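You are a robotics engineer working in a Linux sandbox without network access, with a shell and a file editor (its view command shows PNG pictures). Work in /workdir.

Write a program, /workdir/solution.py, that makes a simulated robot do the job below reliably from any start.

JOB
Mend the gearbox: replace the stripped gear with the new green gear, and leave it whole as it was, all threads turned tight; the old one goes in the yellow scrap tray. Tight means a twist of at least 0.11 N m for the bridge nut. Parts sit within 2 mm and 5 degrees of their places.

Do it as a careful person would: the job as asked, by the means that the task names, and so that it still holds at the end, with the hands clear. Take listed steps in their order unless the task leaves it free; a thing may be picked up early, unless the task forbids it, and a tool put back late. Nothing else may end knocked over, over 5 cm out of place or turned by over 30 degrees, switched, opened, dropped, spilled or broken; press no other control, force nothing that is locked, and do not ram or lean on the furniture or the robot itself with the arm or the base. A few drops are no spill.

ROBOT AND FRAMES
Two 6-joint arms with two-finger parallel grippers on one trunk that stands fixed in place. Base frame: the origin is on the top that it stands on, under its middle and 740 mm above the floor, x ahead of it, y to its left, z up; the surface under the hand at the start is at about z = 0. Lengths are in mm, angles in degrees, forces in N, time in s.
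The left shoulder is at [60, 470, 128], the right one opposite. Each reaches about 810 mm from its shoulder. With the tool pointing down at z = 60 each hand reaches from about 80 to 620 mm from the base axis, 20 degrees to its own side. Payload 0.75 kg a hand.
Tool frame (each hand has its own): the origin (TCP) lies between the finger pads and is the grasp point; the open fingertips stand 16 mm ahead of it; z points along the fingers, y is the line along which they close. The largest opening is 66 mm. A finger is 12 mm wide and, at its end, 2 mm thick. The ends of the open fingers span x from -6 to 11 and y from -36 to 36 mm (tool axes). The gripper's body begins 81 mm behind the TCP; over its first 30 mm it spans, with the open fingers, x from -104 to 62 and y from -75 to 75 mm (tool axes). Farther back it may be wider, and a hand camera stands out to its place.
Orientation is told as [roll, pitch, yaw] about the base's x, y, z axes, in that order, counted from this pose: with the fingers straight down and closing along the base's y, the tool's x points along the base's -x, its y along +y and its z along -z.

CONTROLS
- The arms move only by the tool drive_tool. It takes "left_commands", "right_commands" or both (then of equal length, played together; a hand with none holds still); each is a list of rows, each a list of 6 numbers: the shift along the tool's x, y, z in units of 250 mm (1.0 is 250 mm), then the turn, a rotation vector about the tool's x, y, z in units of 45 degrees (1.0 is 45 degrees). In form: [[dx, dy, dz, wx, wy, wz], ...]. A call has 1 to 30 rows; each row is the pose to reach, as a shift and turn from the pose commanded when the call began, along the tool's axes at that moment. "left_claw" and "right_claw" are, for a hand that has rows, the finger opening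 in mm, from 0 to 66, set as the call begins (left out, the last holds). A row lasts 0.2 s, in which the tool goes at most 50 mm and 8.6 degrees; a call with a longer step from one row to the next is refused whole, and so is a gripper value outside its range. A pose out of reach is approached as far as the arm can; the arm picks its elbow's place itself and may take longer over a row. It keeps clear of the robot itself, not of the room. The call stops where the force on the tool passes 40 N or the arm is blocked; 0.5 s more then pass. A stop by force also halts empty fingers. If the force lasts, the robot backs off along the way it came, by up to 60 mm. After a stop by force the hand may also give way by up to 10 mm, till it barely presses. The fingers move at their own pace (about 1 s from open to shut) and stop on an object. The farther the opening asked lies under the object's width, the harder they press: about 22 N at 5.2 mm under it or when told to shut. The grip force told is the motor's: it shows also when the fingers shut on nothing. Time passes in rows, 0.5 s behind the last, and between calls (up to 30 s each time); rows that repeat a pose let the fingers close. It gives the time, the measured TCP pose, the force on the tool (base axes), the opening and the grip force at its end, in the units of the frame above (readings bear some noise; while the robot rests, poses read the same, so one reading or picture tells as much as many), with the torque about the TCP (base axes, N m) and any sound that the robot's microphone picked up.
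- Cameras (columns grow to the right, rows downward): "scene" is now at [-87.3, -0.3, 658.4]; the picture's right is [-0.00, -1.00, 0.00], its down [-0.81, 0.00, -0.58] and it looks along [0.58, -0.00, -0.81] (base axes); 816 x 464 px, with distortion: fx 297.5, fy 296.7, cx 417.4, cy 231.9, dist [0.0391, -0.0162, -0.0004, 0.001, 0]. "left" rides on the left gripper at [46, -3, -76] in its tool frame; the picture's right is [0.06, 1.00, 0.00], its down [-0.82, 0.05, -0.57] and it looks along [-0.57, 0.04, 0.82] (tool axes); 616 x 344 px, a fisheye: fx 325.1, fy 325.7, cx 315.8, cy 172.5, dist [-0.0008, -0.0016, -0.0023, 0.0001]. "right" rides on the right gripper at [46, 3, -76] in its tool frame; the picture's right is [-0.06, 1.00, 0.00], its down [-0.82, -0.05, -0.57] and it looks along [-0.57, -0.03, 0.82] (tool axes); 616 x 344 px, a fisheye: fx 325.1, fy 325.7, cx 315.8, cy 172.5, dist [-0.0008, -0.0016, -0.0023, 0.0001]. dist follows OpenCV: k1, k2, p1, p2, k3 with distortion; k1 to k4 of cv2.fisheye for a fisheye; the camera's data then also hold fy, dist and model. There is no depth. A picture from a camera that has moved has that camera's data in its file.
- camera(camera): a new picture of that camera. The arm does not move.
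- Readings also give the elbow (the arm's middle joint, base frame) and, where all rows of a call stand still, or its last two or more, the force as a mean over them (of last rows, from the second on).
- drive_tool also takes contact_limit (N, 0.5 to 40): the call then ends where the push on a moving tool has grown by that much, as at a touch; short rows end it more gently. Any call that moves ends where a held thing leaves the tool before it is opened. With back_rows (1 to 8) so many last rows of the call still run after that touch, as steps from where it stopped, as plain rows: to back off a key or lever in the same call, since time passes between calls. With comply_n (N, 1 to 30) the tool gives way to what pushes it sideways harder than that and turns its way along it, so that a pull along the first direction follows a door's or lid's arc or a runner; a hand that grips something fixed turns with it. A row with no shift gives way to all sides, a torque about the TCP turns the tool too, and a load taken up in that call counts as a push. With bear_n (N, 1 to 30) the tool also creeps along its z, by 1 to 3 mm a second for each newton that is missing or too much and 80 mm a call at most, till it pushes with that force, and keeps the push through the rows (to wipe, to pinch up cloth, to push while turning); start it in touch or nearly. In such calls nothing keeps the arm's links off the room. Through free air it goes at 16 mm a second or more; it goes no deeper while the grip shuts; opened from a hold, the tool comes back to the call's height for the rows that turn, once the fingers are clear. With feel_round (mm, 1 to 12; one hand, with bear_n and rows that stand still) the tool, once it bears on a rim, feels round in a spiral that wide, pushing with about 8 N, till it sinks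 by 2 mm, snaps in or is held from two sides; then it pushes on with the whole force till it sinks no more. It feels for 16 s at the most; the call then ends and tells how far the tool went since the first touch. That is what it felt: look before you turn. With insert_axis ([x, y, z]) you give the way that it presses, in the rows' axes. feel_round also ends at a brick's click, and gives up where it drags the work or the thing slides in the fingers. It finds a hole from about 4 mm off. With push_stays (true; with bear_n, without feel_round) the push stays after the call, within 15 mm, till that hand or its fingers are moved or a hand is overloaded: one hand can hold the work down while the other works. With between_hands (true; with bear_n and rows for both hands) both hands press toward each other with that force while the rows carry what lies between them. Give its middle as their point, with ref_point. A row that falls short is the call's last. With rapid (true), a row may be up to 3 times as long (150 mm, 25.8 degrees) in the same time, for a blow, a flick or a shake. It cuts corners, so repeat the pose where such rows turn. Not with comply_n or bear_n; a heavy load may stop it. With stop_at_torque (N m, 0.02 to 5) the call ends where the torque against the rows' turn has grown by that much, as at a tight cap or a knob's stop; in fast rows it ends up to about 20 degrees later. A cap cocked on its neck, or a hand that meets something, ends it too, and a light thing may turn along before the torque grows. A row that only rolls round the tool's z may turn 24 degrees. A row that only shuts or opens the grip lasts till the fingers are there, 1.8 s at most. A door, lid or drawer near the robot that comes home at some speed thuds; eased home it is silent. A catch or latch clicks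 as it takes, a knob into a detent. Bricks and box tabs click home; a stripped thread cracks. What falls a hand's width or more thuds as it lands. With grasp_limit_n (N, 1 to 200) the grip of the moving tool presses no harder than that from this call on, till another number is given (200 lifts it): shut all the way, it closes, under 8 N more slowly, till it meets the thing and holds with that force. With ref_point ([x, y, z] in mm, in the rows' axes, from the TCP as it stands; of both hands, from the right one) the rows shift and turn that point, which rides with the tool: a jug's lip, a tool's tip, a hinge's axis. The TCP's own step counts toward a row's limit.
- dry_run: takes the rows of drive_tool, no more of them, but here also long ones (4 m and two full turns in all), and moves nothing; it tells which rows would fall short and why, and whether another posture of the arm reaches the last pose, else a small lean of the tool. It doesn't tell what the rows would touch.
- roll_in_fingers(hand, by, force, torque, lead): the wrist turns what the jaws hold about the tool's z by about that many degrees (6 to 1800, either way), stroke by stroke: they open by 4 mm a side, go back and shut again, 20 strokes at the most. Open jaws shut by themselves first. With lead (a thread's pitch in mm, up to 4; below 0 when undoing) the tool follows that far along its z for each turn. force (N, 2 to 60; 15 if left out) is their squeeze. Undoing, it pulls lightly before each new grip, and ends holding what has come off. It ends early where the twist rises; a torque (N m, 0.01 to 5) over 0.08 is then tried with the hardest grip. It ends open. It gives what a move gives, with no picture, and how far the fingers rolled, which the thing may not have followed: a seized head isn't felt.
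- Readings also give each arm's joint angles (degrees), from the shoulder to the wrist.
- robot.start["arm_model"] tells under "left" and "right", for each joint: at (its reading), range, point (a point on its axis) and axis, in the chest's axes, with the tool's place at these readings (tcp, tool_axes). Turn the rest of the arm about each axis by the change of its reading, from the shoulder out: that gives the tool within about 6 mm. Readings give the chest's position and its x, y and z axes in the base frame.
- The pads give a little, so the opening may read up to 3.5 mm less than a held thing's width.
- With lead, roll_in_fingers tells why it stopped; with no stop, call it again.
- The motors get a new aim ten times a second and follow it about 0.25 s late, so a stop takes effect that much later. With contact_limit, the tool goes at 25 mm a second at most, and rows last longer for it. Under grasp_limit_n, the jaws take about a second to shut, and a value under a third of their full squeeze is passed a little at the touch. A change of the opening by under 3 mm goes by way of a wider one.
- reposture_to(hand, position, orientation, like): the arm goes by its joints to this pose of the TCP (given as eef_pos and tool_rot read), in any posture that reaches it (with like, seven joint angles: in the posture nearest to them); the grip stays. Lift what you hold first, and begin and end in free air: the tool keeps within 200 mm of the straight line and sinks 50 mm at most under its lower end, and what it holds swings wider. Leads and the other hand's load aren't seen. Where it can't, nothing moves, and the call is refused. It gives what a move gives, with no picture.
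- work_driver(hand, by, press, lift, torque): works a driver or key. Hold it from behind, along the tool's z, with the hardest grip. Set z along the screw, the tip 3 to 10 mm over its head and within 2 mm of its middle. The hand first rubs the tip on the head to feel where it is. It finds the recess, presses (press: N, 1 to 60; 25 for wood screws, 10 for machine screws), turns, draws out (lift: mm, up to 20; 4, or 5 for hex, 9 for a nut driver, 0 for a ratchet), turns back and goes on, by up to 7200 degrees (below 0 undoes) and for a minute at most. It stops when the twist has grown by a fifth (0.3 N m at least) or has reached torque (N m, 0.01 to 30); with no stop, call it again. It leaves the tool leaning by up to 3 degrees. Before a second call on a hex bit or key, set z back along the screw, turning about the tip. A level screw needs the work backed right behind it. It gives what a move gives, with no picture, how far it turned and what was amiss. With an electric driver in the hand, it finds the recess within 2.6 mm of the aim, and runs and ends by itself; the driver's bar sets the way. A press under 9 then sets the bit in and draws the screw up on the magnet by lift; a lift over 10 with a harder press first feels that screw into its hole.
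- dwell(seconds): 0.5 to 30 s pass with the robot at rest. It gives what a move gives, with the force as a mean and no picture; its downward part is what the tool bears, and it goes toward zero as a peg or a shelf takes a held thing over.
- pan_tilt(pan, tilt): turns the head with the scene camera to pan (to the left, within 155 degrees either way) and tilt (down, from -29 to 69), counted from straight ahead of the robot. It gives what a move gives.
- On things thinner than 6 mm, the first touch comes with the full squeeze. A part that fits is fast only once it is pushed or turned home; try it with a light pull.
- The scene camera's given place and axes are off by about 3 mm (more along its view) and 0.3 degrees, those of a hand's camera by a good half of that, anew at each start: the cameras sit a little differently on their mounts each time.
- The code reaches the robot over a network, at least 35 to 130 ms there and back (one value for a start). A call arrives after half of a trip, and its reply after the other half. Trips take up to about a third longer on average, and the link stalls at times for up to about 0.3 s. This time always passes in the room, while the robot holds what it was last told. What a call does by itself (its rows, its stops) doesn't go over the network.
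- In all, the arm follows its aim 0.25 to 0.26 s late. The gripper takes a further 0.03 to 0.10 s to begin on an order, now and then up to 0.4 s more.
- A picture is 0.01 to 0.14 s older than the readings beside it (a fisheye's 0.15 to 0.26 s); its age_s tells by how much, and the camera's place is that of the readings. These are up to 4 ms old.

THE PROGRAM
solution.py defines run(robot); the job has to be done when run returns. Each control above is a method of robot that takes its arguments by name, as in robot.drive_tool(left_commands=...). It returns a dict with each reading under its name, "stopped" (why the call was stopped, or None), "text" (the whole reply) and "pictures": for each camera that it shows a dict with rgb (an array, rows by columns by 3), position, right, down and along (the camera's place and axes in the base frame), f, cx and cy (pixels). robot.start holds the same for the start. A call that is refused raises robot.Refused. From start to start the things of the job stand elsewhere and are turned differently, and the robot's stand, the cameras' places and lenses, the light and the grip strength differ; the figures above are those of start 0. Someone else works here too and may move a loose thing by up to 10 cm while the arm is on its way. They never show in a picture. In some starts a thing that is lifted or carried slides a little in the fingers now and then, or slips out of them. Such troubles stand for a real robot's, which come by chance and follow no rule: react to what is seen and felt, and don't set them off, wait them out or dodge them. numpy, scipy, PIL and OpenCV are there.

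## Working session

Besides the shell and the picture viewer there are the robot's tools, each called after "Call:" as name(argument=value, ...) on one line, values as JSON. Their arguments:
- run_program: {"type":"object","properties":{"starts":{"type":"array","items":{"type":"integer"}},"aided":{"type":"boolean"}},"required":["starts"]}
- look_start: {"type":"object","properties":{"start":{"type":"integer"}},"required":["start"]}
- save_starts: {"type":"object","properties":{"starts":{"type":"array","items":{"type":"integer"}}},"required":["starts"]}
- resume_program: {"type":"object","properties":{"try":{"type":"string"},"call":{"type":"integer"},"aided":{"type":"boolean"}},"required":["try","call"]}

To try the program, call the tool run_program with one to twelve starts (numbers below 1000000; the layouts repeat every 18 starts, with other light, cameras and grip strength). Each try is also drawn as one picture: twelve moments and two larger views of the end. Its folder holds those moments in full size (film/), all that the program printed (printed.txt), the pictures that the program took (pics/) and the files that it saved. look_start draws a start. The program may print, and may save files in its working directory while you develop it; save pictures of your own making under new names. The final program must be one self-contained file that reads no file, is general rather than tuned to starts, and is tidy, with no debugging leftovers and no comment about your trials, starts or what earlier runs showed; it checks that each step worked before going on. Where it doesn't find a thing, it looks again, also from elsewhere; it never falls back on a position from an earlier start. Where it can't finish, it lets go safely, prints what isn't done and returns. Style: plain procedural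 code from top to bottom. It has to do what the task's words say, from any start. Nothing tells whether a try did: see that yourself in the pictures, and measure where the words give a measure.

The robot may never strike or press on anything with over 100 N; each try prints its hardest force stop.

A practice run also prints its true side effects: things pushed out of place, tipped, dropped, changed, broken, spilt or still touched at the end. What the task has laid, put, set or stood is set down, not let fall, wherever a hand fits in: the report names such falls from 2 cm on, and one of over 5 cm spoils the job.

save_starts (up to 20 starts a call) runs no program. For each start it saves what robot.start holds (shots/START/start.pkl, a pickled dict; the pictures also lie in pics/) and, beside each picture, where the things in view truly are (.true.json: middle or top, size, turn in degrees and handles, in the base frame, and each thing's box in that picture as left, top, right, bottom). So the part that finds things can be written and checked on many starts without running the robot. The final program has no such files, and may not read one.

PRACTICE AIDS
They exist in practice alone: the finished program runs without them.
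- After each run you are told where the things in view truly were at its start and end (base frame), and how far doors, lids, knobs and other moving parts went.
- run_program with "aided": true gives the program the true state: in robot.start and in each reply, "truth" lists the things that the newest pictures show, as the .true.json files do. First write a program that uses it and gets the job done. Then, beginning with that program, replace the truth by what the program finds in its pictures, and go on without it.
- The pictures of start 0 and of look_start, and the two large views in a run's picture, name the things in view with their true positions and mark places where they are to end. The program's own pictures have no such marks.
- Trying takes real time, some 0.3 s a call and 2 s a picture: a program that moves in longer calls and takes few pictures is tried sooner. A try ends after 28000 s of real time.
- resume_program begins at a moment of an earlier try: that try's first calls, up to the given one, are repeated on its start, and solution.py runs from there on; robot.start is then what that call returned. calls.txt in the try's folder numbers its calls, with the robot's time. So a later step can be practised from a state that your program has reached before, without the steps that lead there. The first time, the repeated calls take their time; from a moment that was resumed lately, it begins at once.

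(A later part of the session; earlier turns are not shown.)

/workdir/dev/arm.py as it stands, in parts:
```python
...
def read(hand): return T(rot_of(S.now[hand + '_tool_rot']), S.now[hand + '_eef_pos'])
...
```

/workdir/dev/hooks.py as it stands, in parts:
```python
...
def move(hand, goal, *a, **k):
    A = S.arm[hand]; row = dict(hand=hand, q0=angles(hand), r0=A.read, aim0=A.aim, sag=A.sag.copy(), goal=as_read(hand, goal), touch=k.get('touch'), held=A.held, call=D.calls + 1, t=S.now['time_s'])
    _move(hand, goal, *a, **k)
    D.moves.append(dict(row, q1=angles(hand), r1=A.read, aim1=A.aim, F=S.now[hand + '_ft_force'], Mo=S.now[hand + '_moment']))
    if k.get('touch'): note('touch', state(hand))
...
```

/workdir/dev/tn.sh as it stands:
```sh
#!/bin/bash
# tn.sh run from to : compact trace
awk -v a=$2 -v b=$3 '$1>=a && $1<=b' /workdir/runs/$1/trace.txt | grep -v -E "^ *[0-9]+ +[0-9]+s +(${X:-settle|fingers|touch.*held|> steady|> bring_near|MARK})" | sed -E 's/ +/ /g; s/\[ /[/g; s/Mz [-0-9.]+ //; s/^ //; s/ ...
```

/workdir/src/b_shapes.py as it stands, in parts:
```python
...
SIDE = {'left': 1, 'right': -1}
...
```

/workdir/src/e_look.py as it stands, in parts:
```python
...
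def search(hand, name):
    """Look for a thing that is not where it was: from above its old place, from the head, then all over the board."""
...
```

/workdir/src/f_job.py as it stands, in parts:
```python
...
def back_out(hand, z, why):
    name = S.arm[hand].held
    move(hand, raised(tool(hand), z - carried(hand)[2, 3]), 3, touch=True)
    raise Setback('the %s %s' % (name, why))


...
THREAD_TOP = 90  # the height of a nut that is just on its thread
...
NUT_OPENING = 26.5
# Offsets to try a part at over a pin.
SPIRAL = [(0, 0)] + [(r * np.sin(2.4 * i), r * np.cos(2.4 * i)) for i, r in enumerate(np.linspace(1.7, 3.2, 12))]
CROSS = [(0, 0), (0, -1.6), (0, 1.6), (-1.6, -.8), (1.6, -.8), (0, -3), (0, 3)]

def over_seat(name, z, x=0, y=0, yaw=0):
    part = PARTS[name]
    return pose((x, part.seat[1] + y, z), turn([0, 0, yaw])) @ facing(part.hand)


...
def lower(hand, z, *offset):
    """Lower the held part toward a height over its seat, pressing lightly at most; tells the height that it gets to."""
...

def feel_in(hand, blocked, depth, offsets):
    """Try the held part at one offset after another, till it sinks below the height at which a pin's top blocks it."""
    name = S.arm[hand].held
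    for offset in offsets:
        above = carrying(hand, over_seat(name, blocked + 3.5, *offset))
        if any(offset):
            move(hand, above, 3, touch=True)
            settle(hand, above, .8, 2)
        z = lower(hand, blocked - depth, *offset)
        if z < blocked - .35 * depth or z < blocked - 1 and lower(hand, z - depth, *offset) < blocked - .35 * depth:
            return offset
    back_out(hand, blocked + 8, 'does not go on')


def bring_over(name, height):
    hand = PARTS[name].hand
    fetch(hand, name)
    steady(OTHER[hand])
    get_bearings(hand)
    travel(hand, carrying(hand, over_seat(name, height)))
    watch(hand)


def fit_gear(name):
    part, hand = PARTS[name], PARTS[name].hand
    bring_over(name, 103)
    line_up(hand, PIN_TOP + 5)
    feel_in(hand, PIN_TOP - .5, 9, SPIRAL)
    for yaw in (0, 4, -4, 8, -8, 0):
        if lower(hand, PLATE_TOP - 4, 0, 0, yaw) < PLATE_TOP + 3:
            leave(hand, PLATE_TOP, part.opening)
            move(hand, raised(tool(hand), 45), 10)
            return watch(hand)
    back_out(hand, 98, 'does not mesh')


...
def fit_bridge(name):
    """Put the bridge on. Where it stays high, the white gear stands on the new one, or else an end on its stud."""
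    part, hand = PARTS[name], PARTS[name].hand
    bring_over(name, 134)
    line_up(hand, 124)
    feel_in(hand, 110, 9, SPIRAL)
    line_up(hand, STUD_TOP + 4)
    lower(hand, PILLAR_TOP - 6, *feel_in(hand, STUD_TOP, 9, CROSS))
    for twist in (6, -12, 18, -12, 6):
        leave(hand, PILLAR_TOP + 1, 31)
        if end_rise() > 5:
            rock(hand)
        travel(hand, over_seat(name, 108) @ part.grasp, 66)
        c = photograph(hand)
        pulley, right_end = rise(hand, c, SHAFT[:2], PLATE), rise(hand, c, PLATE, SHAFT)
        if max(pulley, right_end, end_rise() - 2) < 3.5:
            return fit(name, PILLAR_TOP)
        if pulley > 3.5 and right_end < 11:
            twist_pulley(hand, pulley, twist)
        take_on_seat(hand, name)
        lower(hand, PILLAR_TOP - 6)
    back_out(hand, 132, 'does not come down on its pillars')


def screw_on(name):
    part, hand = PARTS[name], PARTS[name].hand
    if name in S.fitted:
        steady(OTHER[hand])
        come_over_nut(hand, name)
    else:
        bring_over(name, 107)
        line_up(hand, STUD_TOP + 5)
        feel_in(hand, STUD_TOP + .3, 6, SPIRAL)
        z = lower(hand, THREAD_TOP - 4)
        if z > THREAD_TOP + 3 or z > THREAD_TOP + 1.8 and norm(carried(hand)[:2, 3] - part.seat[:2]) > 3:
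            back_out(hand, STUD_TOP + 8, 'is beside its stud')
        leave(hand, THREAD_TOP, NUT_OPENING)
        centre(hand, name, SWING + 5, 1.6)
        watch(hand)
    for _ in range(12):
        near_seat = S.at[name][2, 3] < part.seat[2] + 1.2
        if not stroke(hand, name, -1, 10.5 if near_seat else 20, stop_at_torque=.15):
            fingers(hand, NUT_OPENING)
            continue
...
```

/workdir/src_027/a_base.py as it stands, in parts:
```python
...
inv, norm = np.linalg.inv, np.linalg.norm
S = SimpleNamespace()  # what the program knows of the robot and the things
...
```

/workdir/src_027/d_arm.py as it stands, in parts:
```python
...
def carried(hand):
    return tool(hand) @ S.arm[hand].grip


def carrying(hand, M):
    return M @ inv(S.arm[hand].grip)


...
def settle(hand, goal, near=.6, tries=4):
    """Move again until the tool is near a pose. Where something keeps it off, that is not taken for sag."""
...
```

Call:
run_program(starts=[18,21,22,25,30,31,33,34], aided=true)

```text
start 18: the program ran to its end; ended at 899 s after 621 calls; force stops 0; side effects: none; picture: runs/030_start18/film.png
truly, at the start (base frame, mm): blue gear middle [250.0, -13.0, 62.0], turned -90.0 degrees; green gear middle [286.0, -258.0, 30.0], turned 105.0 degrees; white gear middle [250.0, -82.0, 77.0], turned -90.0 degrees; bearing bridge middle [250.0, -40.0, 88.0], turned -90.0 degrees; bridge nut middle [250.0, 50.0, 91.0], turned -90.0 degrees; bridge nut middle [250.0, -130.0, 91.0], turned -90.0 degrees; output pulley middle [250.0, -82.0, 99.0], turned -90.0 degrees; stripped gear middle [250.0, -47.0, 66.0], turned -90.0 degrees; yellow scrap tray top [335.0, 175.0, 22.0], turned -90.0 degrees; gearbox frame middle [250.0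, -40.0, 56.0], turned -90.0 degrees; yellow scrap tray middle [335.0, 175.0, 29.0], turned -90.0 degrees; motor pinion middle [250.0, 22.0, 59.0], turned to 0.0 degrees (shut 0.0, open 360.0); cream project board middle [265.0, -40.0, 16.0], turned -90.0 degrees; gearbox leaflet middle [542.0, -32.0, 133.0], turned -89.0 degrees
truly, at the end (base frame, mm): blue gear middle [250.0, -12.0, 62.0], turned -90.0 degrees; green gear middle [250.0, -47.0, 66.0], turned 105.0 degrees; white gear middle [250.0, -81.0, 77.0], turned -94.0 degrees; bearing bridge middle [250.0, -39.0, 88.0], turned -90.0 degrees; bridge nut middle [250.0, 51.0, 91.0], turned 56.0 degrees; bridge nut middle [250.0, -129.0, 91.0], turned 45.0 degrees; output pulley middle [250.0, -81.0, 99.0], turned -94.0 degrees; stripped gear middle [335.0, 173.0, 34.0], turned -135.0 degrees; yellow scrap tray top [335.0, 175.0, 22.0], turned -90.0 degrees; yellow scrap tray middle [335.0, 175.0, 29.0], turned -90.0 degrees; gearbox frame middle [250.0, -39.0, 56.0], turned -90.0 degrees; motor pinion middle [250.0, 22.0, 59.0], turned to 0.0 degrees (shut 0.0, open 360.0); cream project board middle [265.0, -40.0, 16.0], turned -90.0 degrees; gearbox leaflet middle [542.0, -32.0, 133.0], turned -89.0 degrees
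truly, parts that move: motor pinion turns from 0 (shut) to 360 (open) degrees: 0 at the start, 0 to 0 on the way, 0 at the end
Setback: the bridge slipped out of the fingers
time 899 calls 621

start 21: the program ran to its end; ended at 883 s after 622 calls; force stops 0; side effects: none; picture: runs/030_start21/film.png
truly, at the start (base frame, mm): blue gear middle [300.0, -63.0, 62.0], turned -90.0 degrees; green gear middle [230.0, -338.0, 30.0], turned 14.0 degrees; white gear middle [300.0, -131.0, 77.0], turned -90.0 degrees; bearing bridge middle [300.0, -90.0, 88.0], turned -90.0 degrees; bridge nut middle [300.0, 0.0, 91.0], turned -90.0 degrees; bridge nut middle [300.0, -180.0, 91.0], turned -90.0 degrees; output pulley middle [300.0, -131.0, 99.0], turned -90.0 degrees; stripped gear middle [300.0, -97.0, 66.0], turned -90.0 degrees; yellow scrap tray top [385.0, 125.0, 22.0], turned -90.0 degrees; motor pinion middle [300.0, -28.0, 59.0], turned to 0.0 degrees (shut 0.0, open 360.0); gearbox frame middle [300.0, -90.0, 56.0], turned -90.0 degrees; cream project board middle [315.0, -90.0, 16.0], turned -90.0 degrees; yellow scrap tray middle [385.0, 125.0, 29.0], turned -90.0 degrees; gearbox leaflet middle [585.0, -90.0, 133.0], turned -90.0 degrees
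truly, at the end (base frame, mm): blue gear middle [301.0, -62.0, 62.0], turned -90.0 degrees; green gear middle [300.0, -97.0, 66.0], turned 75.0 degrees; white gear middle [300.0, -131.0, 77.0], turned -85.0 degrees; bearing bridge middle [301.0, -89.0, 88.0], turned -90.0 degrees; bridge nut middle [301.0, 0.0, 91.0], turned 35.0 degrees; bridge nut middle [300.0, -180.0, 91.0], turned 57.0 degrees; output pulley middle [300.0, -131.0, 99.0], turned -85.0 degrees; stripped gear middle [388.0, 123.0, 34.0], turned -164.0 degrees; yellow scrap tray top [385.0, 125.0, 22.0], turned -90.0 degrees; yellow scrap tray middle [385.0, 125.0, 29.0], turned -90.0 degrees; gearbox frame middle [300.0, -90.0, 56.0], turned -90.0 degrees; cream project board middle [315.0, -90.0, 16.0], turned -90.0 degrees; motor pinion middle [300.0, -28.0, 59.0], turned to -0.0 degrees (shut 0.0, open 360.0); gearbox leaflet middle [585.0, -90.0, 133.0], turned -90.0 degrees
truly, parts that move: motor pinion turns from 0 (shut) to 360 (open) degrees: 0 at the start, 0 to 0 on the way, -0 at the end
time 883 calls 622

start 22: the program ran to its end; ended at 726 s after 544 calls; force stops 0; side effects: none; picture: runs/030_start22/film.png
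truly, at the start (base frame, mm): blue gear middle [350.0, -13.0, 62.0], turned -90.0 degrees; green gear middle [299.0, -324.0, 30.0], turned -90.0 degrees; white gear middle [350.0, -82.0, 77.0], turned -90.0 degrees; bearing bridge middle [350.0, -40.0, 88.0], turned -90.0 degrees; bridge nut middle [350.0, 50.0, 91.0], turned -90.0 degrees; bridge nut middle [350.0, -130.0, 91.0], turned -90.0 degrees; output pulley middle [350.0, -82.0, 99.0], turned -90.0 degrees; stripped gear middle [350.0, -47.0, 66.0], turned -90.0 degrees; yellow scrap tray top [435.0, 175.0, 22.0], turned -90.0 degrees; gearbox frame middle [350.0, -40.0, 56.0], turned -90.0 degrees; motor pinion middle [350.0, 22.0, 59.0], turned to 0.0 degrees (shut 0.0, open 360.0); cream project board middle [365.0, -40.0, 16.0], turned -90.0 degrees; yellow scrap tray middle [435.0, 175.0, 29.0], turned -90.0 degrees; gearbox leaflet middle [635.0, -40.0, 133.0], turned -90.0 degrees
truly, at the end (base frame, mm): blue gear middle [351.0, -13.0, 62.0], turned -90.0 degrees; green gear middle [351.0, -47.0, 66.0], turned -90.0 degrees; white gear middle [350.0, -82.0, 77.0], turned -92.0 degrees; bearing bridge middle [351.0, -40.0, 88.0], turned -90.0 degrees; bridge nut middle [261.0, 98.0, 24.0], turned 104.0 degrees; bridge nut middle [323.0, -117.0, 63.0], turned 1.0 degrees; output pulley middle [350.0, -82.0, 99.0], turned -92.0 degrees; stripped gear middle [263.0, 1.0, 30.0], turned -105.0 degrees; yellow scrap tray top [435.0, 175.0, 22.0], turned -90.0 degrees; yellow scrap tray middle [435.0, 175.0, 29.0], turned -90.0 degrees; gearbox frame middle [351.0, -40.0, 56.0], turned -90.0 degrees; motor pinion middle [351.0, 21.0, 59.0], turned to -0.0 degrees (shut 0.0, open 360.0); cream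 project board middle [365.0, -40.0, 16.0], turned -90.0 degrees
truly, parts that move: motor pinion turns from 0 (shut) to 360 (open) degrees: 0 at the start, 0 to 0 on the way, -0 at the end
Setback: the fingers did not get hold of the right nut
Setback: the right nut is nowhere to be seen
Setback: the right nut is nowhere to be seen
Setback: the right nut is nowhere to be seen
Setback: the right nut is nowhere to be seen
Not done: screw the right nut tight, screw the left nut tight, put the old gear in the tray
time 726 calls 544

start 25: the program ran to its end; ended at 926 s after 658 calls; force stops 0; side effects: none; picture: runs/030_start25/film.png
truly, at the start (base frame, mm): blue gear middle [350.0, 37.0, 62.0], turned -90.0 degrees; green gear middle [386.0, -231.0, 30.0], turned -22.0 degrees; white gear middle [350.0, -31.0, 77.0], turned -90.0 degrees; bearing bridge middle [350.0, 10.0, 88.0], turned -90.0 degrees; bridge nut middle [350.0, 100.0, 91.0], turned -90.0 degrees; bridge nut middle [350.0, -80.0, 91.0], turned -90.0 degrees; output pulley middle [350.0, -31.0, 99.0], turned -90.0 degrees; stripped gear middle [350.0, 3.0, 66.0], turned -90.0 degrees; yellow scrap tray top [435.0, 225.0, 22.0], turned -90.0 degrees; motor pinion middle [350.0, 72.0, 59.0], turned to 0.0 degrees (shut 0.0, open 360.0); gearbox frame middle [350.0, 10.0, 56.0], turned -90.0 degrees; yellow scrap tray middle [435.0, 225.0, 29.0], turned -90.0 degrees; cream project board middle [365.0, 10.0, 16.0], turned -90.0 degrees; gearbox leaflet middle [635.0, 10.0, 133.0], turned -90.0 degrees
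truly, at the end (base frame, mm): blue gear middle [351.0, 37.0, 62.0], turned -90.0 degrees; green gear middle [351.0, 2.0, 66.0], turned -16.0 degrees; white gear middle [351.0, -32.0, 77.0], turned -89.0 degrees; bearing bridge middle [351.0, 10.0, 88.0], turned -90.0 degrees; bridge nut middle [351.0, 100.0, 91.0], turned 85.0 degrees; bridge nut middle [351.0, -80.0, 91.0], turned 40.0 degrees; output pulley middle [351.0, -32.0, 99.0], turned -89.0 degrees; stripped gear middle [438.0, 221.0, 34.0], turned -150.0 degrees; yellow scrap tray top [441.0, 225.0, 22.0], turned -90.0 degrees; yellow scrap tray middle [441.0, 225.0, 29.0], turned -90.0 degrees; motor pinion middle [351.0, 71.0, 59.0], turned to 0.0 degrees (shut 0.0, open 360.0); gearbox frame middle [351.0, 10.0, 56.0], turned -90.0 degrees; cream project board middle [365.0, 10.0, 16.0], turned -90.0 degrees; yellow duster middle [134.0, -721.0, 23.0], its own corners [[194.0, -819.0, 13.0], [105.0, -807.0, 20.0], [12.0, -637.0, 21.0], [243.0, -643.0, 29.0]], 37% lying open
truly, parts that move: motor pinion turns from 0 (shut) to 360 (open) degrees: 0 at the start, 0 to 0 on the way, 0 at the end
time 926 calls 658

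start 30: the program ran to its end; ended at 873 s after 601 calls; force stops 0; side effects: none; picture: runs/030_start30/film.png
truly, at the start (base frame, mm): blue gear middle [350.0, 37.0, 62.0], turned -90.0 degrees; green gear middle [250.0, 108.0, 30.0], turned -26.0 degrees; white gear middle [350.0, -31.0, 77.0], turned -90.0 degrees; bearing bridge middle [350.0, 10.0, 88.0], turned -90.0 degrees; bridge nut middle [350.0, 100.0, 91.0], turned -90.0 degrees; bridge nut middle [350.0, -80.0, 91.0], turned -90.0 degrees; output pulley middle [350.0, -31.0, 99.0], turned -90.0 degrees; stripped gear middle [350.0, 3.0, 66.0], turned -90.0 degrees; yellow scrap tray top [435.0, 225.0, 22.0], turned -90.0 degrees; gearbox frame middle [350.0, 10.0, 56.0], turned -90.0 degrees; motor pinion middle [350.0, 72.0, 59.0], turned to -0.0 degrees (shut 0.0, open 360.0); cream project board middle [365.0, 10.0, 16.0], turned -90.0 degrees; yellow scrap tray middle [435.0, 225.0, 29.0], turned -90.0 degrees; gearbox leaflet middle [635.0, 10.0, 133.0], turned -90.0 degrees
truly, at the end (base frame, mm): blue gear middle [350.0, 38.0, 62.0], turned -90.0 degrees; green gear middle [350.0, 4.0, 66.0], turned 15.0 degrees; white gear middle [350.0, -31.0, 77.0], turned -29.0 degrees; bearing bridge middle [350.0, 11.0, 88.0], turned -90.0 degrees; bridge nut middle [350.0, 101.0, 91.0], turned 26.0 degrees; bridge nut middle [350.0, -79.0, 91.0], turned 128.0 degrees; output pulley middle [350.0, -31.0, 99.0], turned -29.0 degrees; stripped gear middle [435.0, 226.0, 34.0], turned -125.0 degrees; yellow scrap tray top [435.0, 225.0, 22.0], turned -90.0 degrees; yellow scrap tray middle [435.0, 225.0, 29.0], turned -90.0 degrees; motor pinion middle [350.0,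 72.0, 59.0], turned to 0.0 degrees (shut 0.0, open 360.0); gearbox frame middle [350.0, 11.0, 56.0], turned -90.0 degrees; cream project board middle [365.0, 10.0, 16.0], turned -90.0 degrees; yellow duster middle [134.0, -721.0, 23.0], its own corners [[194.0, -819.0, 13.0], [105.0, -807.0, 20.0], [12.0, -637.0, 21.0], [243.0, -643.0, 29.0]], 37% lying open
truly, parts that move: motor pinion turns from 0 (shut) to 360 (open) degrees: -0 at the start, -0 to -0 on the way, 0 at the end
Setback: the left nut slipped out of the fingers
time 873 calls 601

start 31: the program ran to its end; ended at 907 s after 651 calls; force stops 0; side effects: none; picture: runs/030_start31/film.png
truly, at the start (base frame, mm): blue gear middle [250.0, 37.0, 62.0], turned -90.0 degrees; green gear middle [162.0, -163.0, 30.0], turned -29.0 degrees; white gear middle [250.0, -32.0, 77.0], turned -90.0 degrees; bearing bridge middle [250.0, 10.0, 88.0], turned -90.0 degrees; bridge nut middle [250.0, 100.0, 91.0], turned -90.0 degrees; bridge nut middle [250.0, -80.0, 91.0], turned -90.0 degrees; output pulley middle [250.0, -32.0, 99.0], turned -90.0 degrees; stripped gear middle [250.0, 3.0, 66.0], turned -90.0 degrees; yellow scrap tray top [244.0, 198.0, 22.0], turned -158.0 degrees; motor pinion middle [250.0, 72.0, 59.0], turned to 0.0 degrees (shut 0.0, open 360.0); yellow scrap tray middle [244.0, 198.0, 29.0], turned -158.0 degrees; gearbox frame middle [250.0, 10.0, 56.0], turned -90.0 degrees; cream project board middle [265.0, 10.0, 16.0], turned -90.0 degrees; gearbox leaflet middle [537.0, 26.0, 133.0], turned -89.0 degrees
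truly, at the end (base frame, mm): blue gear middle [250.0, 37.0, 62.0], turned -90.0 degrees; green gear middle [250.0, 3.0, 66.0], turned -45.0 degrees; white gear middle [250.0, -32.0, 77.0], turned -79.0 degrees; bearing bridge middle [250.0, 10.0, 88.0], turned -90.0 degrees; bridge nut middle [251.0, 100.0, 91.0], turned 37.0 degrees; bridge nut middle [250.0, -80.0, 91.0], turned -34.0 degrees; output pulley middle [250.0, -32.0, 99.0], turned -79.0 degrees; stripped gear middle [245.0, 195.0, 34.0], turned -135.0 degrees; yellow scrap tray top [244.0, 198.0, 22.0], turned -158.0 degrees; yellow scrap tray middle [244.0, 198.0, 29.0], turned -158.0 degrees; motor pinion middle [250.0, 71.0, 59.0], turned to -0.0 degrees (shut 0.0, open 360.0); gearbox frame middle [250.0, 10.0, 56.0], turned -90.0 degrees; cream project board middle [265.0, 10.0, 16.0], turned -90.0 degrees; gearbox leaflet middle [537.0, 26.0, 133.0], turned -89.0 degrees
truly, parts that move: motor pinion turns from 0 (shut) to 360 (open) degrees: 0 at the start, 0 to 0 on the way, -0 at the end
time 907 calls 651

start 33: the program ran to its end; ended at 930 s after 655 calls; force stops 0; side effects: none; picture: runs/030_start33/film.png
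truly, at the start (base frame, mm): blue gear middle [350.0, -13.0, 62.0], turned -90.0 degrees; green gear middle [436.0, 34.0, 30.0], turned -169.0 degrees; white gear middle [350.0, -81.0, 77.0], turned -90.0 degrees; bearing bridge middle [350.0, -40.0, 88.0], turned -90.0 degrees; bridge nut middle [350.0, 50.0, 91.0], turned -90.0 degrees; bridge nut middle [350.0, -130.0, 91.0], turned -90.0 degrees; output pulley middle [350.0, -81.0, 99.0], turned -90.0 degrees; stripped gear middle [350.0, -47.0, 66.0], turned -90.0 degrees; yellow scrap tray top [393.0, 137.0, 22.0], turned -86.0 degrees; gearbox frame middle [350.0, -40.0, 56.0], turned -90.0 degrees; motor pinion middle [350.0, 22.0, 59.0], turned to -0.0 degrees (shut 0.0, open 360.0); yellow scrap tray middle [393.0, 137.0, 29.0], turned -86.0 degrees; cream project board middle [365.0, -40.0, 16.0], turned -90.0 degrees; gearbox leaflet middle [640.0, -53.0, 133.0], turned -89.0 degrees
truly, at the end (base frame, mm): blue gear middle [350.0, -12.0, 62.0], turned -90.0 degrees; green gear middle [350.0, -47.0, 66.0], turned -76.0 degrees; white gear middle [350.0, -81.0, 77.0], turned -94.0 degrees; bearing bridge middle [350.0, -39.0, 88.0], turned -90.0 degrees; bridge nut middle [350.0, 51.0, 91.0], turned 35.0 degrees; bridge nut middle [350.0, -129.0, 91.0], turned 27.0 degrees; output pulley middle [350.0, -81.0, 99.0], turned -94.0 degrees; stripped gear middle [393.0, 138.0, 34.0], turned -149.0 degrees; yellow scrap tray top [393.0, 137.0, 22.0], turned -86.0 degrees; yellow scrap tray middle [393.0, 137.0, 29.0], turned -86.0 degrees; motor pinion middle [350.0, 22.0, 59.0], turned to -0.0 degrees (shut 0.0, open 360.0); gearbox frame middle [350.0, -39.0, 56.0], turned -90.0 degrees; cream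 project board middle [365.0, -40.0, 16.0], turned -90.0 degrees
truly, parts that move: motor pinion turns from 0 (shut) to 360 (open) degrees: -0 at the start, -0 to -0 on the way, -0 at the end
time 930 calls 655

start 34: the program ran to its end; ended at 873 s after 610 calls; force stops 0; side effects: none; picture: runs/030_start34/film.png
truly, at the start (base frame, mm): blue gear middle [350.0, -63.0, 62.0], turned -90.0 degrees; green gear middle [268.0, -284.0, 30.0], turned -64.0 degrees; white gear middle [350.0, -132.0, 77.0], turned -90.0 degrees; bearing bridge middle [350.0, -90.0, 88.0], turned -90.0 degrees; bridge nut middle [350.0, 0.0, 91.0], turned -90.0 degrees; bridge nut middle [350.0, -180.0, 91.0], turned -90.0 degrees; output pulley middle [350.0, -132.0, 99.0], turned -90.0 degrees; stripped gear middle [350.0, -97.0, 66.0], turned -90.0 degrees; yellow scrap tray top [370.0, 94.0, 22.0], turned -77.0 degrees; motor pinion middle [350.0, -28.0, 59.0], turned to 0.0 degrees (shut 0.0, open 360.0); yellow scrap tray middle [370.0, 94.0, 29.0], turned -77.0 degrees; gearbox frame middle [350.0, -90.0, 56.0], turned -90.0 degrees; cream project board middle [365.0, -90.0, 16.0], turned -90.0 degrees; gearbox leaflet middle [640.0, -73.0, 133.0], turned -90.0 degrees
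truly, at the end (base frame, mm): blue gear middle [350.0, -62.0, 62.0], turned -90.0 degrees; green gear middle [350.0, -97.0, 66.0], turned 1.0 degrees; white gear middle [350.0, -131.0, 77.0], turned -85.0 degrees; bearing bridge middle [350.0, -89.0, 88.0], turned -91.0 degrees; bridge nut middle [350.0, 0.0, 91.0], turned 16.0 degrees; bridge nut middle [349.0, -180.0, 91.0], turned 36.0 degrees; output pulley middle [350.0, -131.0, 99.0], turned -85.0 degrees; stripped gear middle [372.0, 88.0, 34.0], turned -134.0 degrees; yellow scrap tray top [370.0, 94.0, 22.0], turned -77.0 degrees; gearbox frame middle [350.0, -90.0, 56.0], turned -90.0 degrees; yellow scrap tray middle [370.0, 94.0, 29.0], turned -77.0 degrees; cream project board middle [365.0, -90.0, 16.0], turned -90.0 degrees; motor pinion middle [350.0, -28.0, 59.0], turned to 0.0 degrees (shut 0.0, open 360.0)
truly, parts that move: motor pinion turns from 0 (shut) to 360 (open) degrees: 0 at the start, 0 to 0 on the way, 0 at the end
time 873 calls 610
```

```bash
cd /workdir && a=$(grep "STEP 7" runs/030_start22/trace.txt | head -1 | awk '{print $1}'); X="MARK" W=170 dev/tn.sh 030_start22 $a $((a+62))
```

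```text
332 STEP 7 screw_on right nut
332 > pick right right nut
336 travel right 34.0 -> [-86.6 -136. 87.2] yaw 90.8 F[0.4 0.3 1.5] w 34.0
337 locate right right nut 35.0 -> True 0.74/39 [-86.4 -138.6 18.2][0.3 -0.2 0.4]
339 settle right 1.5 -> [-86.2 -137.5 61.6] yaw 90.2 F[1.3 0.8 0.8] w 34.0
340 locate right right nut 15.0 -> True 0.93/51 [-86.2 -138.5 18.8][0.3 -0.2 0.7]
341 settle right 1.0 -> [-85.5 -138.7 55.5] yaw 90.8 F[0.4 0.7 0.9] w 34.0
343 locate right right nut 8.0 -> True 0.95/54 [-86.6 -138.8 19.1][0.3 -0.3 0.9]
345 settle right 1.2 3.0 -> [-86.5 -138.9 40.3] yaw 90.9 F[2.1 3.7 -0.3] w 34.0
346 fingers right 0.0 -> [-87. -138.9 40.3] yaw 90.9 F[-0.3 0.2 1.3] w 18.8
346 take right right nut -> [-87. -138.9 40.3] yaw 90.9 F[-0.3 0.2 1.3] w 18.8 held [-86.6 -138.8 19.1][0.3 -0.3 0.9]
348 TRUE bridge nut [-87, -140, 48] y88 t0
348 inspect right -> 1.00/31 1.00/31 1.00/31 1.00/31 off [-0.1 -0.2 0.4 -0.1 -0. -0.2]
348 > steady left
351 travel right -> [1.1 -89.9 129.5] yaw 90.1 F[0.8 0.2 1.1] w 18.8 held [1.1 -89.9 108.2][-0.2 0.4 0.2]
352 TRUE bridge nut [2, -89, 114] y88 t1
352 inspect right -> 0.88/23 0.68/17 0.56/14 0.92/24 off [-0.1 0.4 -0.6 0.5 -0. -0.2]
352 sight right -> True 0.83/101 err [-3.4 -0.2 2.3 1.9 1.1 -1.2]
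353 settle right 1.2 -> [-0.2 -89.3 120.5] yaw 89.9 F[3.9 5.3 -0.2] w 18.8 held [-0.1 -89.7 100.1][-0.3 0.2 0.1]
354 TRUE bridge nut [-89, 138, 24] y104 t0; bridge nut [1, -89, 105] y88 t0
354 inspect right -> 0.97/29 0.97/28 0.86/25 0.97/29 off [0. 0.5 -0.7 0.6 -0. -0.4]
354 sight right -> True 0.82/125 err [-3.3 -0.7 2.6 2. 1. -1.5]
355 settle right -> [-0.3 -89.4 120.7] yaw 89.6 F[2.2 3.4 -0.5] w 18.8 held [-0.4 -89.8 100.4][-0.2 0.2 0. ]
355 > feel_in right 95.3 6.0
356 touch [0.5 -87.7 114.7] yaw 89.6 F[0.3 1.4 10.2] w 18.8 held [0.6 -87.6 94.4][0.9 -0.1 0. ]
356 lower right 89.3 0.0 0.0 -> 94.37 [0.5 -87.7 114.7] yaw 89.6 F[0.3 1.4 10.2] w 18.8 held [0.6 -87.6 94.4][0.9 -0.1 0. ]
357 touch [-1.1 -88.5 117.3] yaw 89.6 F[-3.1 -4. -0.7] w 18.8 held [-1.1 -88.8 97. ][0.2 0.2 0. ]
359 settle right 0.8 2.0 -> [-0.2 -88.2 118.4] yaw 89.6 F[-3.5 -5.7 -0.9] w 18.8 held [-0.3 -88.6 98.1][-0.1 0.3 0. ]
360 touch [1. -85.5 114. ] yaw 89.6 F[1. 1.8 8.2] w 18.8 held [1.1 -85.6 93.7][0.4 -0.3 0. ]
360 lower right 89.3 0.0 1.7 -> 93.67 [1. -85.5 114. ] yaw 89.6 F[1. 1.8 8.2] w 18.8 held [1.1 -85.6 93.7][0.4 -0.3 0. ]
361 touch [1.4 -84.2 112.6] yaw 89.7 F[0. 3.7 6.5] w 17.6 held [1.6 -84.2 92.3][0.8 -0.5 0.1]
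361 lower right 87.7 0.0 1.7 -> 92.27 [1.4 -84.2 112.6] yaw 89.7 F[0. 3.7 6.5] w 17.6 held [1.6 -84.2 92.3][0.8 -0.5 0.1]
362 touch [0.8 -84. 112. ] yaw 89.8 F[0. 4.2 10.2] w 17.6 held [0.9 -83.9 91.7][1. -0.4 0.2]
362 lower right 86.0 -> 91.67 [0.8 -84. 112. ] yaw 89.8 F[0. 4.2 10.2] w 17.6 held [0.9 -83.9 91.7][1. -0.4 0.2]
363 fingers right 26.5 -> [0.8 -86.2 109.5] yaw 89.7 F[-1.6 -1.9 -2.1] w 26.6
363 let_go right 26.5 -> [0.8 -86.2 109.5] yaw 89.7 F[-1.6 -1.9 -2.1] w 26.6
364 settle right 1.6 -> [-0.6 -90.2 118.7] yaw 89.7 F[-0.6 -0.5 -2.2] w 26.6
365 TRUE bridge nut [3, -79, 94] y-10 t90
365 sight right -> True 0.64/150 err [-3.3 -0.7 2.8 2. 0.9 -1.5]
366 settle right 1.6 -> [0.5 -89.1 114.9] yaw 89.6 F[-0.6 -0.5 0.6] w 26.6
367 settle right 1.5 -> [0.8 -89.1 114.2] yaw -162.9 F[0.2 0.3 0.8] w 26.6
368 settle right 1.1 -> [0.1 -89.1 111.5] yaw -162.6 F[1.1 1.4 0.1] w 26.6
369 fingers right 0.0 -> [1.2 -90.1 111.9] yaw -162.7 F[0.6 -0.9 0.2] w 0.0
370 fingers right 26.5 -> [1.2 -90. 112. ] yaw -162.7 F[-0.5 0.3 0.5] w 27.0
370 SETBACK the fingers did not get hold of the right nut
370 STEP 7 screw_on right nut
370 > look_on_seat right right nut
373 travel right 66.0 -> [0.1 -89.8 141.9] yaw 90.0 F[-1.8 -1.6 0.4] w 66.0
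374 TRUE bridge nut [-89, 138, 24] y104 t0; bridge nut [-27, -77, 63] y1 t90
374 locate right right nut 10.0 -> False 0.09/4 [0. -90. 18.][0. 0. 0.]
374 locate right right nut 10.0 -> False 0.09/4 0.06/3 [0. -90. 18.][0. 0. 0.]
374 locate right right nut 10.0 -> False 0.09/4 0.06/3 0.07/3 [0. -90. 18.][0. 0. 0.]
374 > search right right nut
375 touch [2.5 90.5 96. ] yaw -89.6 F[0.7 -0.9 -2.8] w 41.6
378 travel left -> [-94.7 373. 202.2] yaw -0.5 F[-0.3 -1.1 2.4] w 41.6
381 travel right 66.0 -> [-68.8 -168.8 167.7] yaw 48.7 F[2.6 3.7 0.5] w 66.0
382 locate right right nut 25.0 -> False 0.00/0 0.00/0 [0. -90. 18.][0. 0. 0.]
385 travel right -> [-102.1 -286.7 200.8] yaw -1.1 F[2.3 2.4 1.9] w 66.0
388 travel right 66.0 -> [13.4 -148.6 166.7] yaw 42.0 F[0.6 0.1 2.6] w 66.0
389 locate right right nut 25.0 -> False 0.00/0 [0. -90. 18.][0. 0. 0.]
391 travel right 66.0 -> [-151.9 -171.6 166. ] yaw 60.6 F[1.3 3.6 1.2] w 66.0
392 locate right right nut 25.0 -> False 0.00/0 0.00/0 [0. -90. 18.][0. 0. 0.]
394 travel right 66.0 -> [-6.2 -284. 161.3] yaw 25.7 F[-3.5 -1. -0.6] w 66.0
```

```bash
cd /workdir && for r in runs/030_*; do r=$(basename $r); a=$(grep "STEP . fit_bridge" runs/$r/trace.txt | head -1 | awk '{print $1}'); b=$(grep "STEP . screw_on" runs/$r/trace.txt | head -1 | awk '{print $1}'); echo -n "$r $a $b: "; awk -v a=$a -v b=$b '$1>=a && $1<=b' runs/$r/trace.txt | grep -E "lower right (86|75|101)|rise|rock|twist" | sed -E 's/.*lower right ([0-9]+)[.0-9]* (.*)-> ([0-9.]+) .*held (.*)/\1:\3/; s/.*end_rise -> ([-0-9.]+).*/E\1/; s/.*rise right -> ([-0-9.]+).*/R\1/; s/.*> (rock|twist).*/\1/' | tr '\n' ' '; echo; done
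```

```text
030_start18 287 371: 101:101.7 86:94.51 86:89.19 75:89.11 E16.0 rock R0.2 R0.1 E2.0 
030_start21 306 375: 101:102.1 86:86.93 75:85.19 E1.0 R7.0 R8.7 E1.0 twist 75:81.92 E1.0 R-0.7 R-0.2 E1.0 
030_start22 294 332: 101:101.9 86:86.27 75:81.76 E1.5 R0.1 R0.3 E1.5 
030_start25 319 367: 101:102.8 86:87.69 75:82.71 E1.5 R0.5 R0.6 E1.5 
030_start30 310 358: 101:104.0 86:88.55 75:80.11 E1.5 R0.4 R0.4 E1.5 
030_start31 311 379: 101:99.69 86:87.61 75:85.96 E2.0 R6.2 R8.6 E2.0 twist 75:81.90 E1.0 R-1.4 R-0.4 E1.0 
030_start33 331 375: 101:102.4 86:87.12 75:81.57 E1.5 R0.8 R1.0 E1.5 
030_start34 292 361: 101:99.63 86:86.88 75:85.10 E1.5 R6.3 R8.0 E1.5 twist 75:81.80 E1.5 R-0.3 R0.0 E1.5 
```

```bash
cd /workdir && cat > dev/t22.py <<'EOF'
import glob,re,sys
import numpy as np
for d in sorted(glob.glob('/workdir/runs/02[457]_*')+glob.glob('/workdir/runs/0[3-9]*')):
    if sys.argv[1:] and not any(a in d for a in sys.argv[1:]): continue
    try: L=open(d+'/trace.txt').read().split('\n')
    except: continue
    for i,l in enumerate(L):
        m=re.search(r'> feel_in (\w+) 95.3',l)
        if not m: continue
        h=m.group(1); sy=90 if h=='left' else -90; out=[]
        def held(l):
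            v=np.array(re.search(r'held \[([^\]]*)\]',l).group(1).split(),float); return v-[0,sy,0]
        out.append('at(%.1f,%.1f)'%tuple(held(L[i-1])[:2]))
        for l in L[i+1:]:
            if 'let_go' in l or 'SETBACK' in l:
                out.append('SETBACK' if 'SETBACK' in l else ''); break
            m=re.search(r'lower \w+ ([\d.]+) (.*)->',l)
            if m:
                o=m.group(2).split()[:2]; out.append(('[%s]'%','.join(o) if o else '=')+'(%.1f,%.1f,%.1f)'%tuple(held(l)))
        print(d[14:].replace('start',''),h[0],' '.join(out))
EOF
python3 dev/t22.py
```

```text
024_16 r at(-0.2,1.0) [0.0,0.0](0.7,-0.3,90.8) =(0.7,-0.2,90.7) 
025_13 r at(-0.3,-0.3) [0.0,0.0](0.6,-0.1,94.0) [0.0,0.0](0.7,-1.1,90.4) =(0.7,-1.1,90.3) 
025_13 l at(-0.2,-0.5) [0.0,0.0](0.1,-0.3,92.8) =(-0.5,0.6,89.2) 
025_14 r at(0.0,0.1) [0.0,0.0](0.8,0.5,93.9) [0.0,0.0](0.9,-0.5,90.8) =(0.9,-0.5,90.7) 
025_14 l at(-1.0,1.1) [0.0,0.0](2.2,0.6,91.6) =(2.6,0.2,91.0) 
025_17 r at(0.5,0.2) [0.0,0.0](-0.1,-0.5,91.0) =(0.0,-0.5,91.0) 
025_17 l at(-0.1,-0.3) [0.0,0.0](-0.1,0.2,91.4) =(-0.1,0.3,89.6) 
025_26 r at(0.2,0.1) [0.0,0.0](0.4,0.7,91.4) =(0.3,0.5,90.6) 
025_26 l at(-0.8,-0.6) [0.0,0.0](-0.3,-1.3,91.9) =(-0.1,-1.4,90.0) 
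025_4 r at(0.2,0.4) [0.0,0.0](0.1,-0.7,91.5) =(0.1,-0.8,91.5) 
025_4 l at(0.0,0.2) [0.0,0.0](0.0,0.0,93.4) [0.0,0.0](0.0,0.0,93.2) [0.0,1.7](0.5,2.4,90.4) =(0.0,2.2,88.9) 
025_5 r at(0.3,0.4) [0.0,0.0](-0.4,0.5,94.5) [0.0,1.7](1.7,4.0,95.1) [1.2,-1.4](2.7,0.9,95.6) [-2.0,0.2](-0.7,1.1,93.9) [-2.0,0.2](-0.7,0.4,91.3) =(-0.7,-0.1,90.5) 
025_5 l at(0.1,0.2) [0.0,0.0](0.7,-1.4,94.0) [0.0,0.0](0.8,-1.6,94.1) [0.0,1.7](-0.8,1.2,92.5) =(-0.4,0.9,89.1) 
025_7 r at(0.3,0.0) [0.0,0.0](1.6,0.8,95.8) [0.0,1.7](1.1,3.0,96.0) [1.2,-1.4](3.5,0.1,95.8) [-2.0,0.2](-1.4,2.2,96.0) [1.7,1.3](2.7,2.7,95.7) [-0.4,-2.2](0.7,-1.5,92.1) =(0.8,-1.5,91.2) 
025_7 l at(-0.1,-0.1) [0.0,0.0](-1.4,0.0,92.9) =(-1.6,0.4,89.1) 
027_10 r at(-0.2,0.1) [0.0,0.0](-0.6,0.4,91.1) =(-0.6,0.4,91.0) 
027_10 l at(0.3,-0.1) [0.0,0.0](0.3,1.0,92.0) =(0.3,0.9,91.9) 
027_11 r at(0.0,0.2) [0.0,0.0](0.3,-1.0,90.6) =(0.4,-0.9,90.5) 
027_11 l at(0.5,-1.3) [0.0,0.0](1.6,-2.3,95.8) [0.0,1.7](-1.2,0.7,91.1) =(-1.2,0.6,91.1) 
027_14 r at(-0.3,0.1) [0.0,0.0](0.1,-0.8,91.4) =(0.2,-0.8,91.3) 
027_14 l at(-0.4,-0.2) [0.0,0.0](0.2,0.4,91.9) =(0.2,0.3,91.9) 
027_19 r at(0.4,0.2) [0.0,0.0](0.0,-0.1,90.8) =(0.0,-0.1,90.8) 
027_19 l at(0.2,0.1) [0.0,0.0](-0.8,0.0,95.0) [0.0,1.7](0.8,1.1,90.5) =(0.9,1.1,90.5) 
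027_20 r at(-0.2,0.1) [0.0,0.0](-0.2,-0.1,95.8) [0.0,1.7](1.5,3.0,96.7) [1.2,-1.4](0.0,-0.8,95.3) [-2.0,0.2](-1.2,-0.9,91.8) =(-0.9,-0.8,91.8) 
027_20 l at(0.3,0.2) [0.0,0.0](0.6,-0.8,96.0) [0.0,1.7](0.5,1.0,95.1) [1.2,-1.4](2.5,-2.4,96.0) [-2.0,0.2](-2.0,-2.6,95.9) [1.7,1.3](1.7,0.0,95.9) [-0.4,-2.2](0.0,-3.6,96.0) [-1.3,2.0](-0.6,1.8,91.3) =(-0.4,1.6,91.3) 
027_26 r at(0.1,-0.2) [0.0,0.0](0.6,0.1,90.6) =(0.7,0.1,90.6) 
027_26 l at(-0.7,0.0) [0.0,0.0](1.2,-2.5,96.4) [0.0,1.7](0.5,0.2,91.8) =(0.4,0.3,91.8) 
027_6 r at(1.9,-0.5) [0.0,0.0](0.9,-0.8,95.6) [0.0,1.7](0.8,2.7,95.7) [1.2,-1.4](2.9,0.1,95.6) [-2.0,0.2](-1.5,0.6,90.9) =(-1.4,0.6,90.9) 
027_9 r at(0.2,-0.1) [0.0,0.0](0.1,0.1,91.3) =(0.2,0.1,91.2) 
027_9 l at(0.2,0.5) [0.0,0.0](0.6,0.3,92.4) =(0.6,0.3,92.3) 
030_18 r at(0.5,-0.1) [0.0,0.0](0.6,-0.1,92.7) =(0.3,0.2,90.6) 
030_18 l at(0.4,0.0) [0.0,0.0](0.1,-1.4,91.6) =(0.1,-1.4,91.5) 
030_21 r at(0.5,-0.1) [0.0,0.0](0.5,-0.1,90.8) =(0.5,-0.1,90.7) 
030_21 l at(-0.2,0.3) [0.0,0.0](0.1,-0.2,89.7) =(0.1,-0.2,89.7) 
030_22 r at(-0.4,0.2) [0.0,0.0](0.6,2.4,94.4) [0.0,1.7](1.1,4.4,93.7) [0.0,1.7](1.6,5.8,92.3) =(0.9,6.1,91.7) 
030_25 r at(-1.2,0.1) [0.0,0.0](1.7,3.3,94.6) [0.0,1.7](1.7,3.6,94.4) [1.2,-1.4](-0.6,-0.3,93.5) [1.2,-1.4](-0.9,-1.2,90.7) =(-0.8,-1.2,90.7) 
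030_25 l at(0.0,0.0) [0.0,0.0](-0.6,0.3,90.3) =(-0.5,0.2,90.2) 
030_30 r at(-0.8,0.1) [0.0,0.0](1.1,-0.4,91.2) =(1.4,-0.3,89.6) 
030_30 l at(-0.2,0.6) [0.0,0.0](-0.9,0.1,90.4) =(-0.9,0.2,90.3) 
030_31 r at(0.1,-0.3) [0.0,0.0](0.5,2.3,95.1) [0.0,1.7](1.0,4.6,95.2) [1.2,-1.4](3.3,1.7,95.3) [-2.0,0.2](-0.6,2.2,95.1) [1.7,1.3](2.7,2.8,95.1) [-0.4,-2.2](-0.6,-1.7,90.5) =(-0.5,-1.6,90.6) 
030_31 l at(-0.2,-0.3) [0.0,0.0](-0.4,1.5,91.0) =(-0.4,1.4,90.9) 
030_33 r at(0.0,0.0) [0.0,0.0](0.5,-0.3,91.5) =(0.5,-0.3,91.5) 
030_33 l at(0.0,0.3) [0.0,0.0](-0.4,0.2,91.2) =(-0.4,0.1,91.2) 
030_34 r at(-1.0,-0.2) [0.0,0.0](0.6,-0.2,90.9) =(0.7,-0.1,90.8) 
030_34 l at(0.2,1.0) [0.0,0.0](0.6,-1.1,92.7) =(-0.4,-1.0,89.2) 
```

```bash
cd /workdir && python3 - <<'EOF'
p='/workdir/src/f_job.py'; s=open(p).read()
a=s.index('# Offsets to try'); b=s.index('def over_seat')
s=s[:a]+'''# Offsets for the left hand to try a part at over a pin. They favour the shoulder's side: a sinking hand drifts outward.
SPIRAL = [(r * np.sin(2.4 * i - 2.8) - .3, r * np.cos(2.4 * i - 2.8) + .6)
          for i, r in enumerate([0, *np.linspace(1.5, 3.2, 12)])]


'''+s[b:]
a=s.index('def feel_in'); b=s.index('def bring_over')
s=s[:a]+'''def feel_in(hand, blocked, depth):
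    """Try the held part at one offset after another, till it sinks below the height at which a pin's top blocks it."""
    name = S.arm[hand].held
    for i, offset in enumerate(np.array(SPIRAL) * [1, SIDE[hand]]):
        above = carrying(hand, over_seat(name, blocked + 3.5, *offset))
        if i:
            move(hand, above, 3, touch=True)
            settle(hand, above, .8, 2)
        z = lower(hand, blocked - depth, *offset)
        if z < blocked - .35 * depth or z < blocked - 1 and lower(hand, z - depth, *offset) < blocked - .35 * depth:
            return offset
    back_out(hand, blocked + 8, 'does not go on')


'''+s[b:]
s=s.replace(", SPIRAL)",")").replace(", CROSS)",")")
s=s.replace('''        z = lower(hand, THREAD_TOP - 4)
        if z > THREAD_TOP + 3 or z > THREAD_TOP + 1.8 and norm(carried(hand)[:2, 3] - part.seat[:2]) > 3:
''','''        if lower(hand, THREAD_TOP - 4) > THREAD_TOP + 3 or norm(carried(hand)[:2, 3] - part.seat[:2]) > 3.7:
''')
open(p,'w').write(s)
EOF
grep -n "SPIRAL\|CROSS" src/*.py; awk 'length>120' src/*.py; X="MARK|settle|fingers" W=170 dev/tn.sh 030_start30 95 130 | head -50; grep -n -B12 -A12 "SETBACK" runs/030_start18/trace.txt | sed -E 's/ +/ /g; s/(blue|white) gear[^;]*;?//g' | cut -c1-170
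```

```text
src/f_job.py:136:SPIRAL = [(r * np.sin(2.4 * i - 2.8) - .3, r * np.cos(2.4 * i - 2.8) + .6)
src/f_job.py:298:    for i, offset in enumerate(np.array(SPIRAL) * [1, SIDE[hand]]):
96 SETBACK the left nut slipped out of the fingers
96 STEP 1 take_off left nut
96 > search left left nut
97 touch [3.9 -91.5 96.6] yaw 88.8 F[0.5 0.2 -2.6] w 42.0
100 travel right -> [-101.8 -342.5 201.4] yaw -0.4 F[1. -0.3 1.7] w 42.0
104 travel left 66.0 -> [-146. 247. 166.2] yaw -55.8 F[0.8 -2. 1.2] w 65.9
105 TRUE bridge nut [-89, 158, 24] y78 t0
105 locate left left nut 25.0 -> True 1.00/58 1.00/59 [-87.3 159.8 17.4][0. 0. 0.2]
105 > pick left left nut
107 travel left 34.0 -> [-87.6 159.4 85.4] yaw -89.7 F[-0.9 -0.6 1.8] w 34.0
108 locate left left nut 35.0 -> True 0.80/44 [-87.8 159.2 17.8][0. 0.1 -179.8]
110 locate left left nut 15.0 -> True 0.91/52 [-87.9 159.4 18.4][0. 0. -179.8]
113 locate left left nut 8.0 -> True 0.95/53 [-87.8 159.4 18.8][0. 0. -179.]
117 take left left nut -> [-87.3 158.6 42.5] yaw -88.9 F[1.2 -0.9 -0.2] w 17.5 held [-87.8 159.4 18.8][0. 0. -179.]
119 TRUE bridge nut [-87, 158, 50] y67 t0
119 inspect left -> 1.00/29 1.00/29 0.12/4 1.00/29 off [-0. -1.4 2.6 -2.4 0.2 0.3]
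119 > set_down left
122 travel left -> [-107.3 200. 73.5] yaw -89.5 F[2.4 -3.5 0.1] w 17.5 held [-107.1 199.4 49.9][0.3 -0.3 -179.8]
123 TRUE bridge nut [-107, 199, 55] y66 t3; bridge nut [0, -89, 91] y-90 t0
123 inspect left -> 1.00/29 1.00/29 1.00/29 1.00/29 off [0. -1.7 3.2 -2.7 0.2 0.3]
125 touch [-107.5 199.7 42.8] yaw -89.7 F[-0.3 0.6 8.4] w 17.5 held [-107.4 198.9 18.6][0.1 -0.5 -180. ]
126 let_go left 30.5 -> [-108.2 200.2 40.9] yaw -89.6 F[0.3 -2. -2.3] w 30.5
128 TRUE bridge nut [-108, 199, 24] y66 t0
128 locate left left nut 35.0 -> True 0.77/40 [-106.5 200.6 18.8][0.1 -0.5 -179.6]
129 STEP 2 take_off right nut
129 > steady left
273- 287 416s MARK 6 call 287
274- 287 416s STEP 6 fit_bridge bridge
275- 287 416s > pick right bridge
276- 289 418s travel right 44.0 -> [ 89.4 -50.4 101. ] tilt[ 0.3 -5.1] yaw -90.4 F[-0.1 -0.1 2. ] Mz -0.05 w 43.9
277- 290 418s locate right bridge 35.0 -> True 0.79/116 [ 89.7 -40.2 38.5][-10.2 0.3 -0.3]
278- 291 420s settle right 1.5 -> [ 90.5 -49.4 75.5] tilt[ 0.2 -5.1] yaw -90.7 F[0.4 1. 3.2] Mz -0.02 w 43.9
279- 292 420s locate right bridge 15.0 -> True 0.79/111 [ 89.3 -41. 37.8][-10.2 0.6 -0.4]
280- 294 422s settle right 1.0 -> [ 88.7 -50.8 68.1] tilt[ 0.7 -4.6] yaw -90.3 F[ 0.4 0.7 -0.3] Mz 0.02 w 43.9
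281- 296 423s locate right bridge 8.0 -> True 0.79/94 [ 89.4 -41.4 37.9][-10.3 0.8 -0.5]
282- 297 424s settle right 1.2 3.0 -> [ 89.7 -50.4 53.7] tilt[ 0.5 -4.7] yaw -90.5 F[0.8 0.9 0.4] Mz 0.07 w 43.9
283- 298 426s fingers right 0.0 -> [ 89.2 -50.3 53.7] tilt[ 0.7 -4.8] yaw -90.5 F[-0.5 0.4 0.8] Mz -0.05 w 25.4
284- 298 426s take right bridge -> [ 89.2 -50.3 53.7] tilt[ 0.7 -4.8] yaw -90.5 F[-0.5 0.4 0.8] Mz -0.05 w 25.4 held [ 89.4 -41.4 37.9][-10.3 0.8 -0.5]
285: 300 429s SETBACK the bridge slipped out of the fingers
286- 300 429s STEP 6 fit_bridge bridge
287- 300 429s > search right bridge
288- 301 430s touch [ 3.1 88.2 97.8] tilt[-0.4 51.8] yaw -89.7 F[ 0.6 -1.4 -2.2] Mz -0.02 w 41.8
289- 304 437s travel left -> [ 1.2 368.4 203.5] tilt[0.1 1.1] yaw -0.3 F[ 0.6 -0.4 1.4] Mz -0.02 w 41.8
290- 307 445s travel right 66.0 -> [ 29.2 -127.7 168.8] tilt[-0.5 -0.8] yaw 53.9 F[1.9 3.7 0.6] Mz -0.03 w 66.0
291- 308 445s TRUE  bearing bridge [89, -42, 45] y-89 t11; output pulley [91, -83, 63] y-90 t6
292- 308 445s locate right bridge 25.0 -> True 0.74/163 0.45/101 0.22/49 [ 90.5 -42.6 35.3][-10.3 0.3 1.4]
293- 308 445s > pick right bridge
294- 310 452s travel right 44.0 -> [ 90.5 -51.4 95.2] tilt[ 0.6 -4.4] yaw -88.7 F[-0.5 1.2 2.2] Mz -0.05 w 43.9
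295- 311 452s locate right bridge 35.0 -> True 0.65/97 [ 89.5 -45.6 37.1][-10.6 0.3 0.7]
296- 312 453s settle right 1.5 -> [ 89.1 -54.1 74.2] tilt[ 0.7 -4.4] yaw -89.2 F[0.7 1.4 1.4] Mz 0.05 w 43.9
297- 313 453s locate right bridge 15.0 -> True 0.74/105 [ 89.5 -44.5 38.1][-10.5 0.5 0.6]
```

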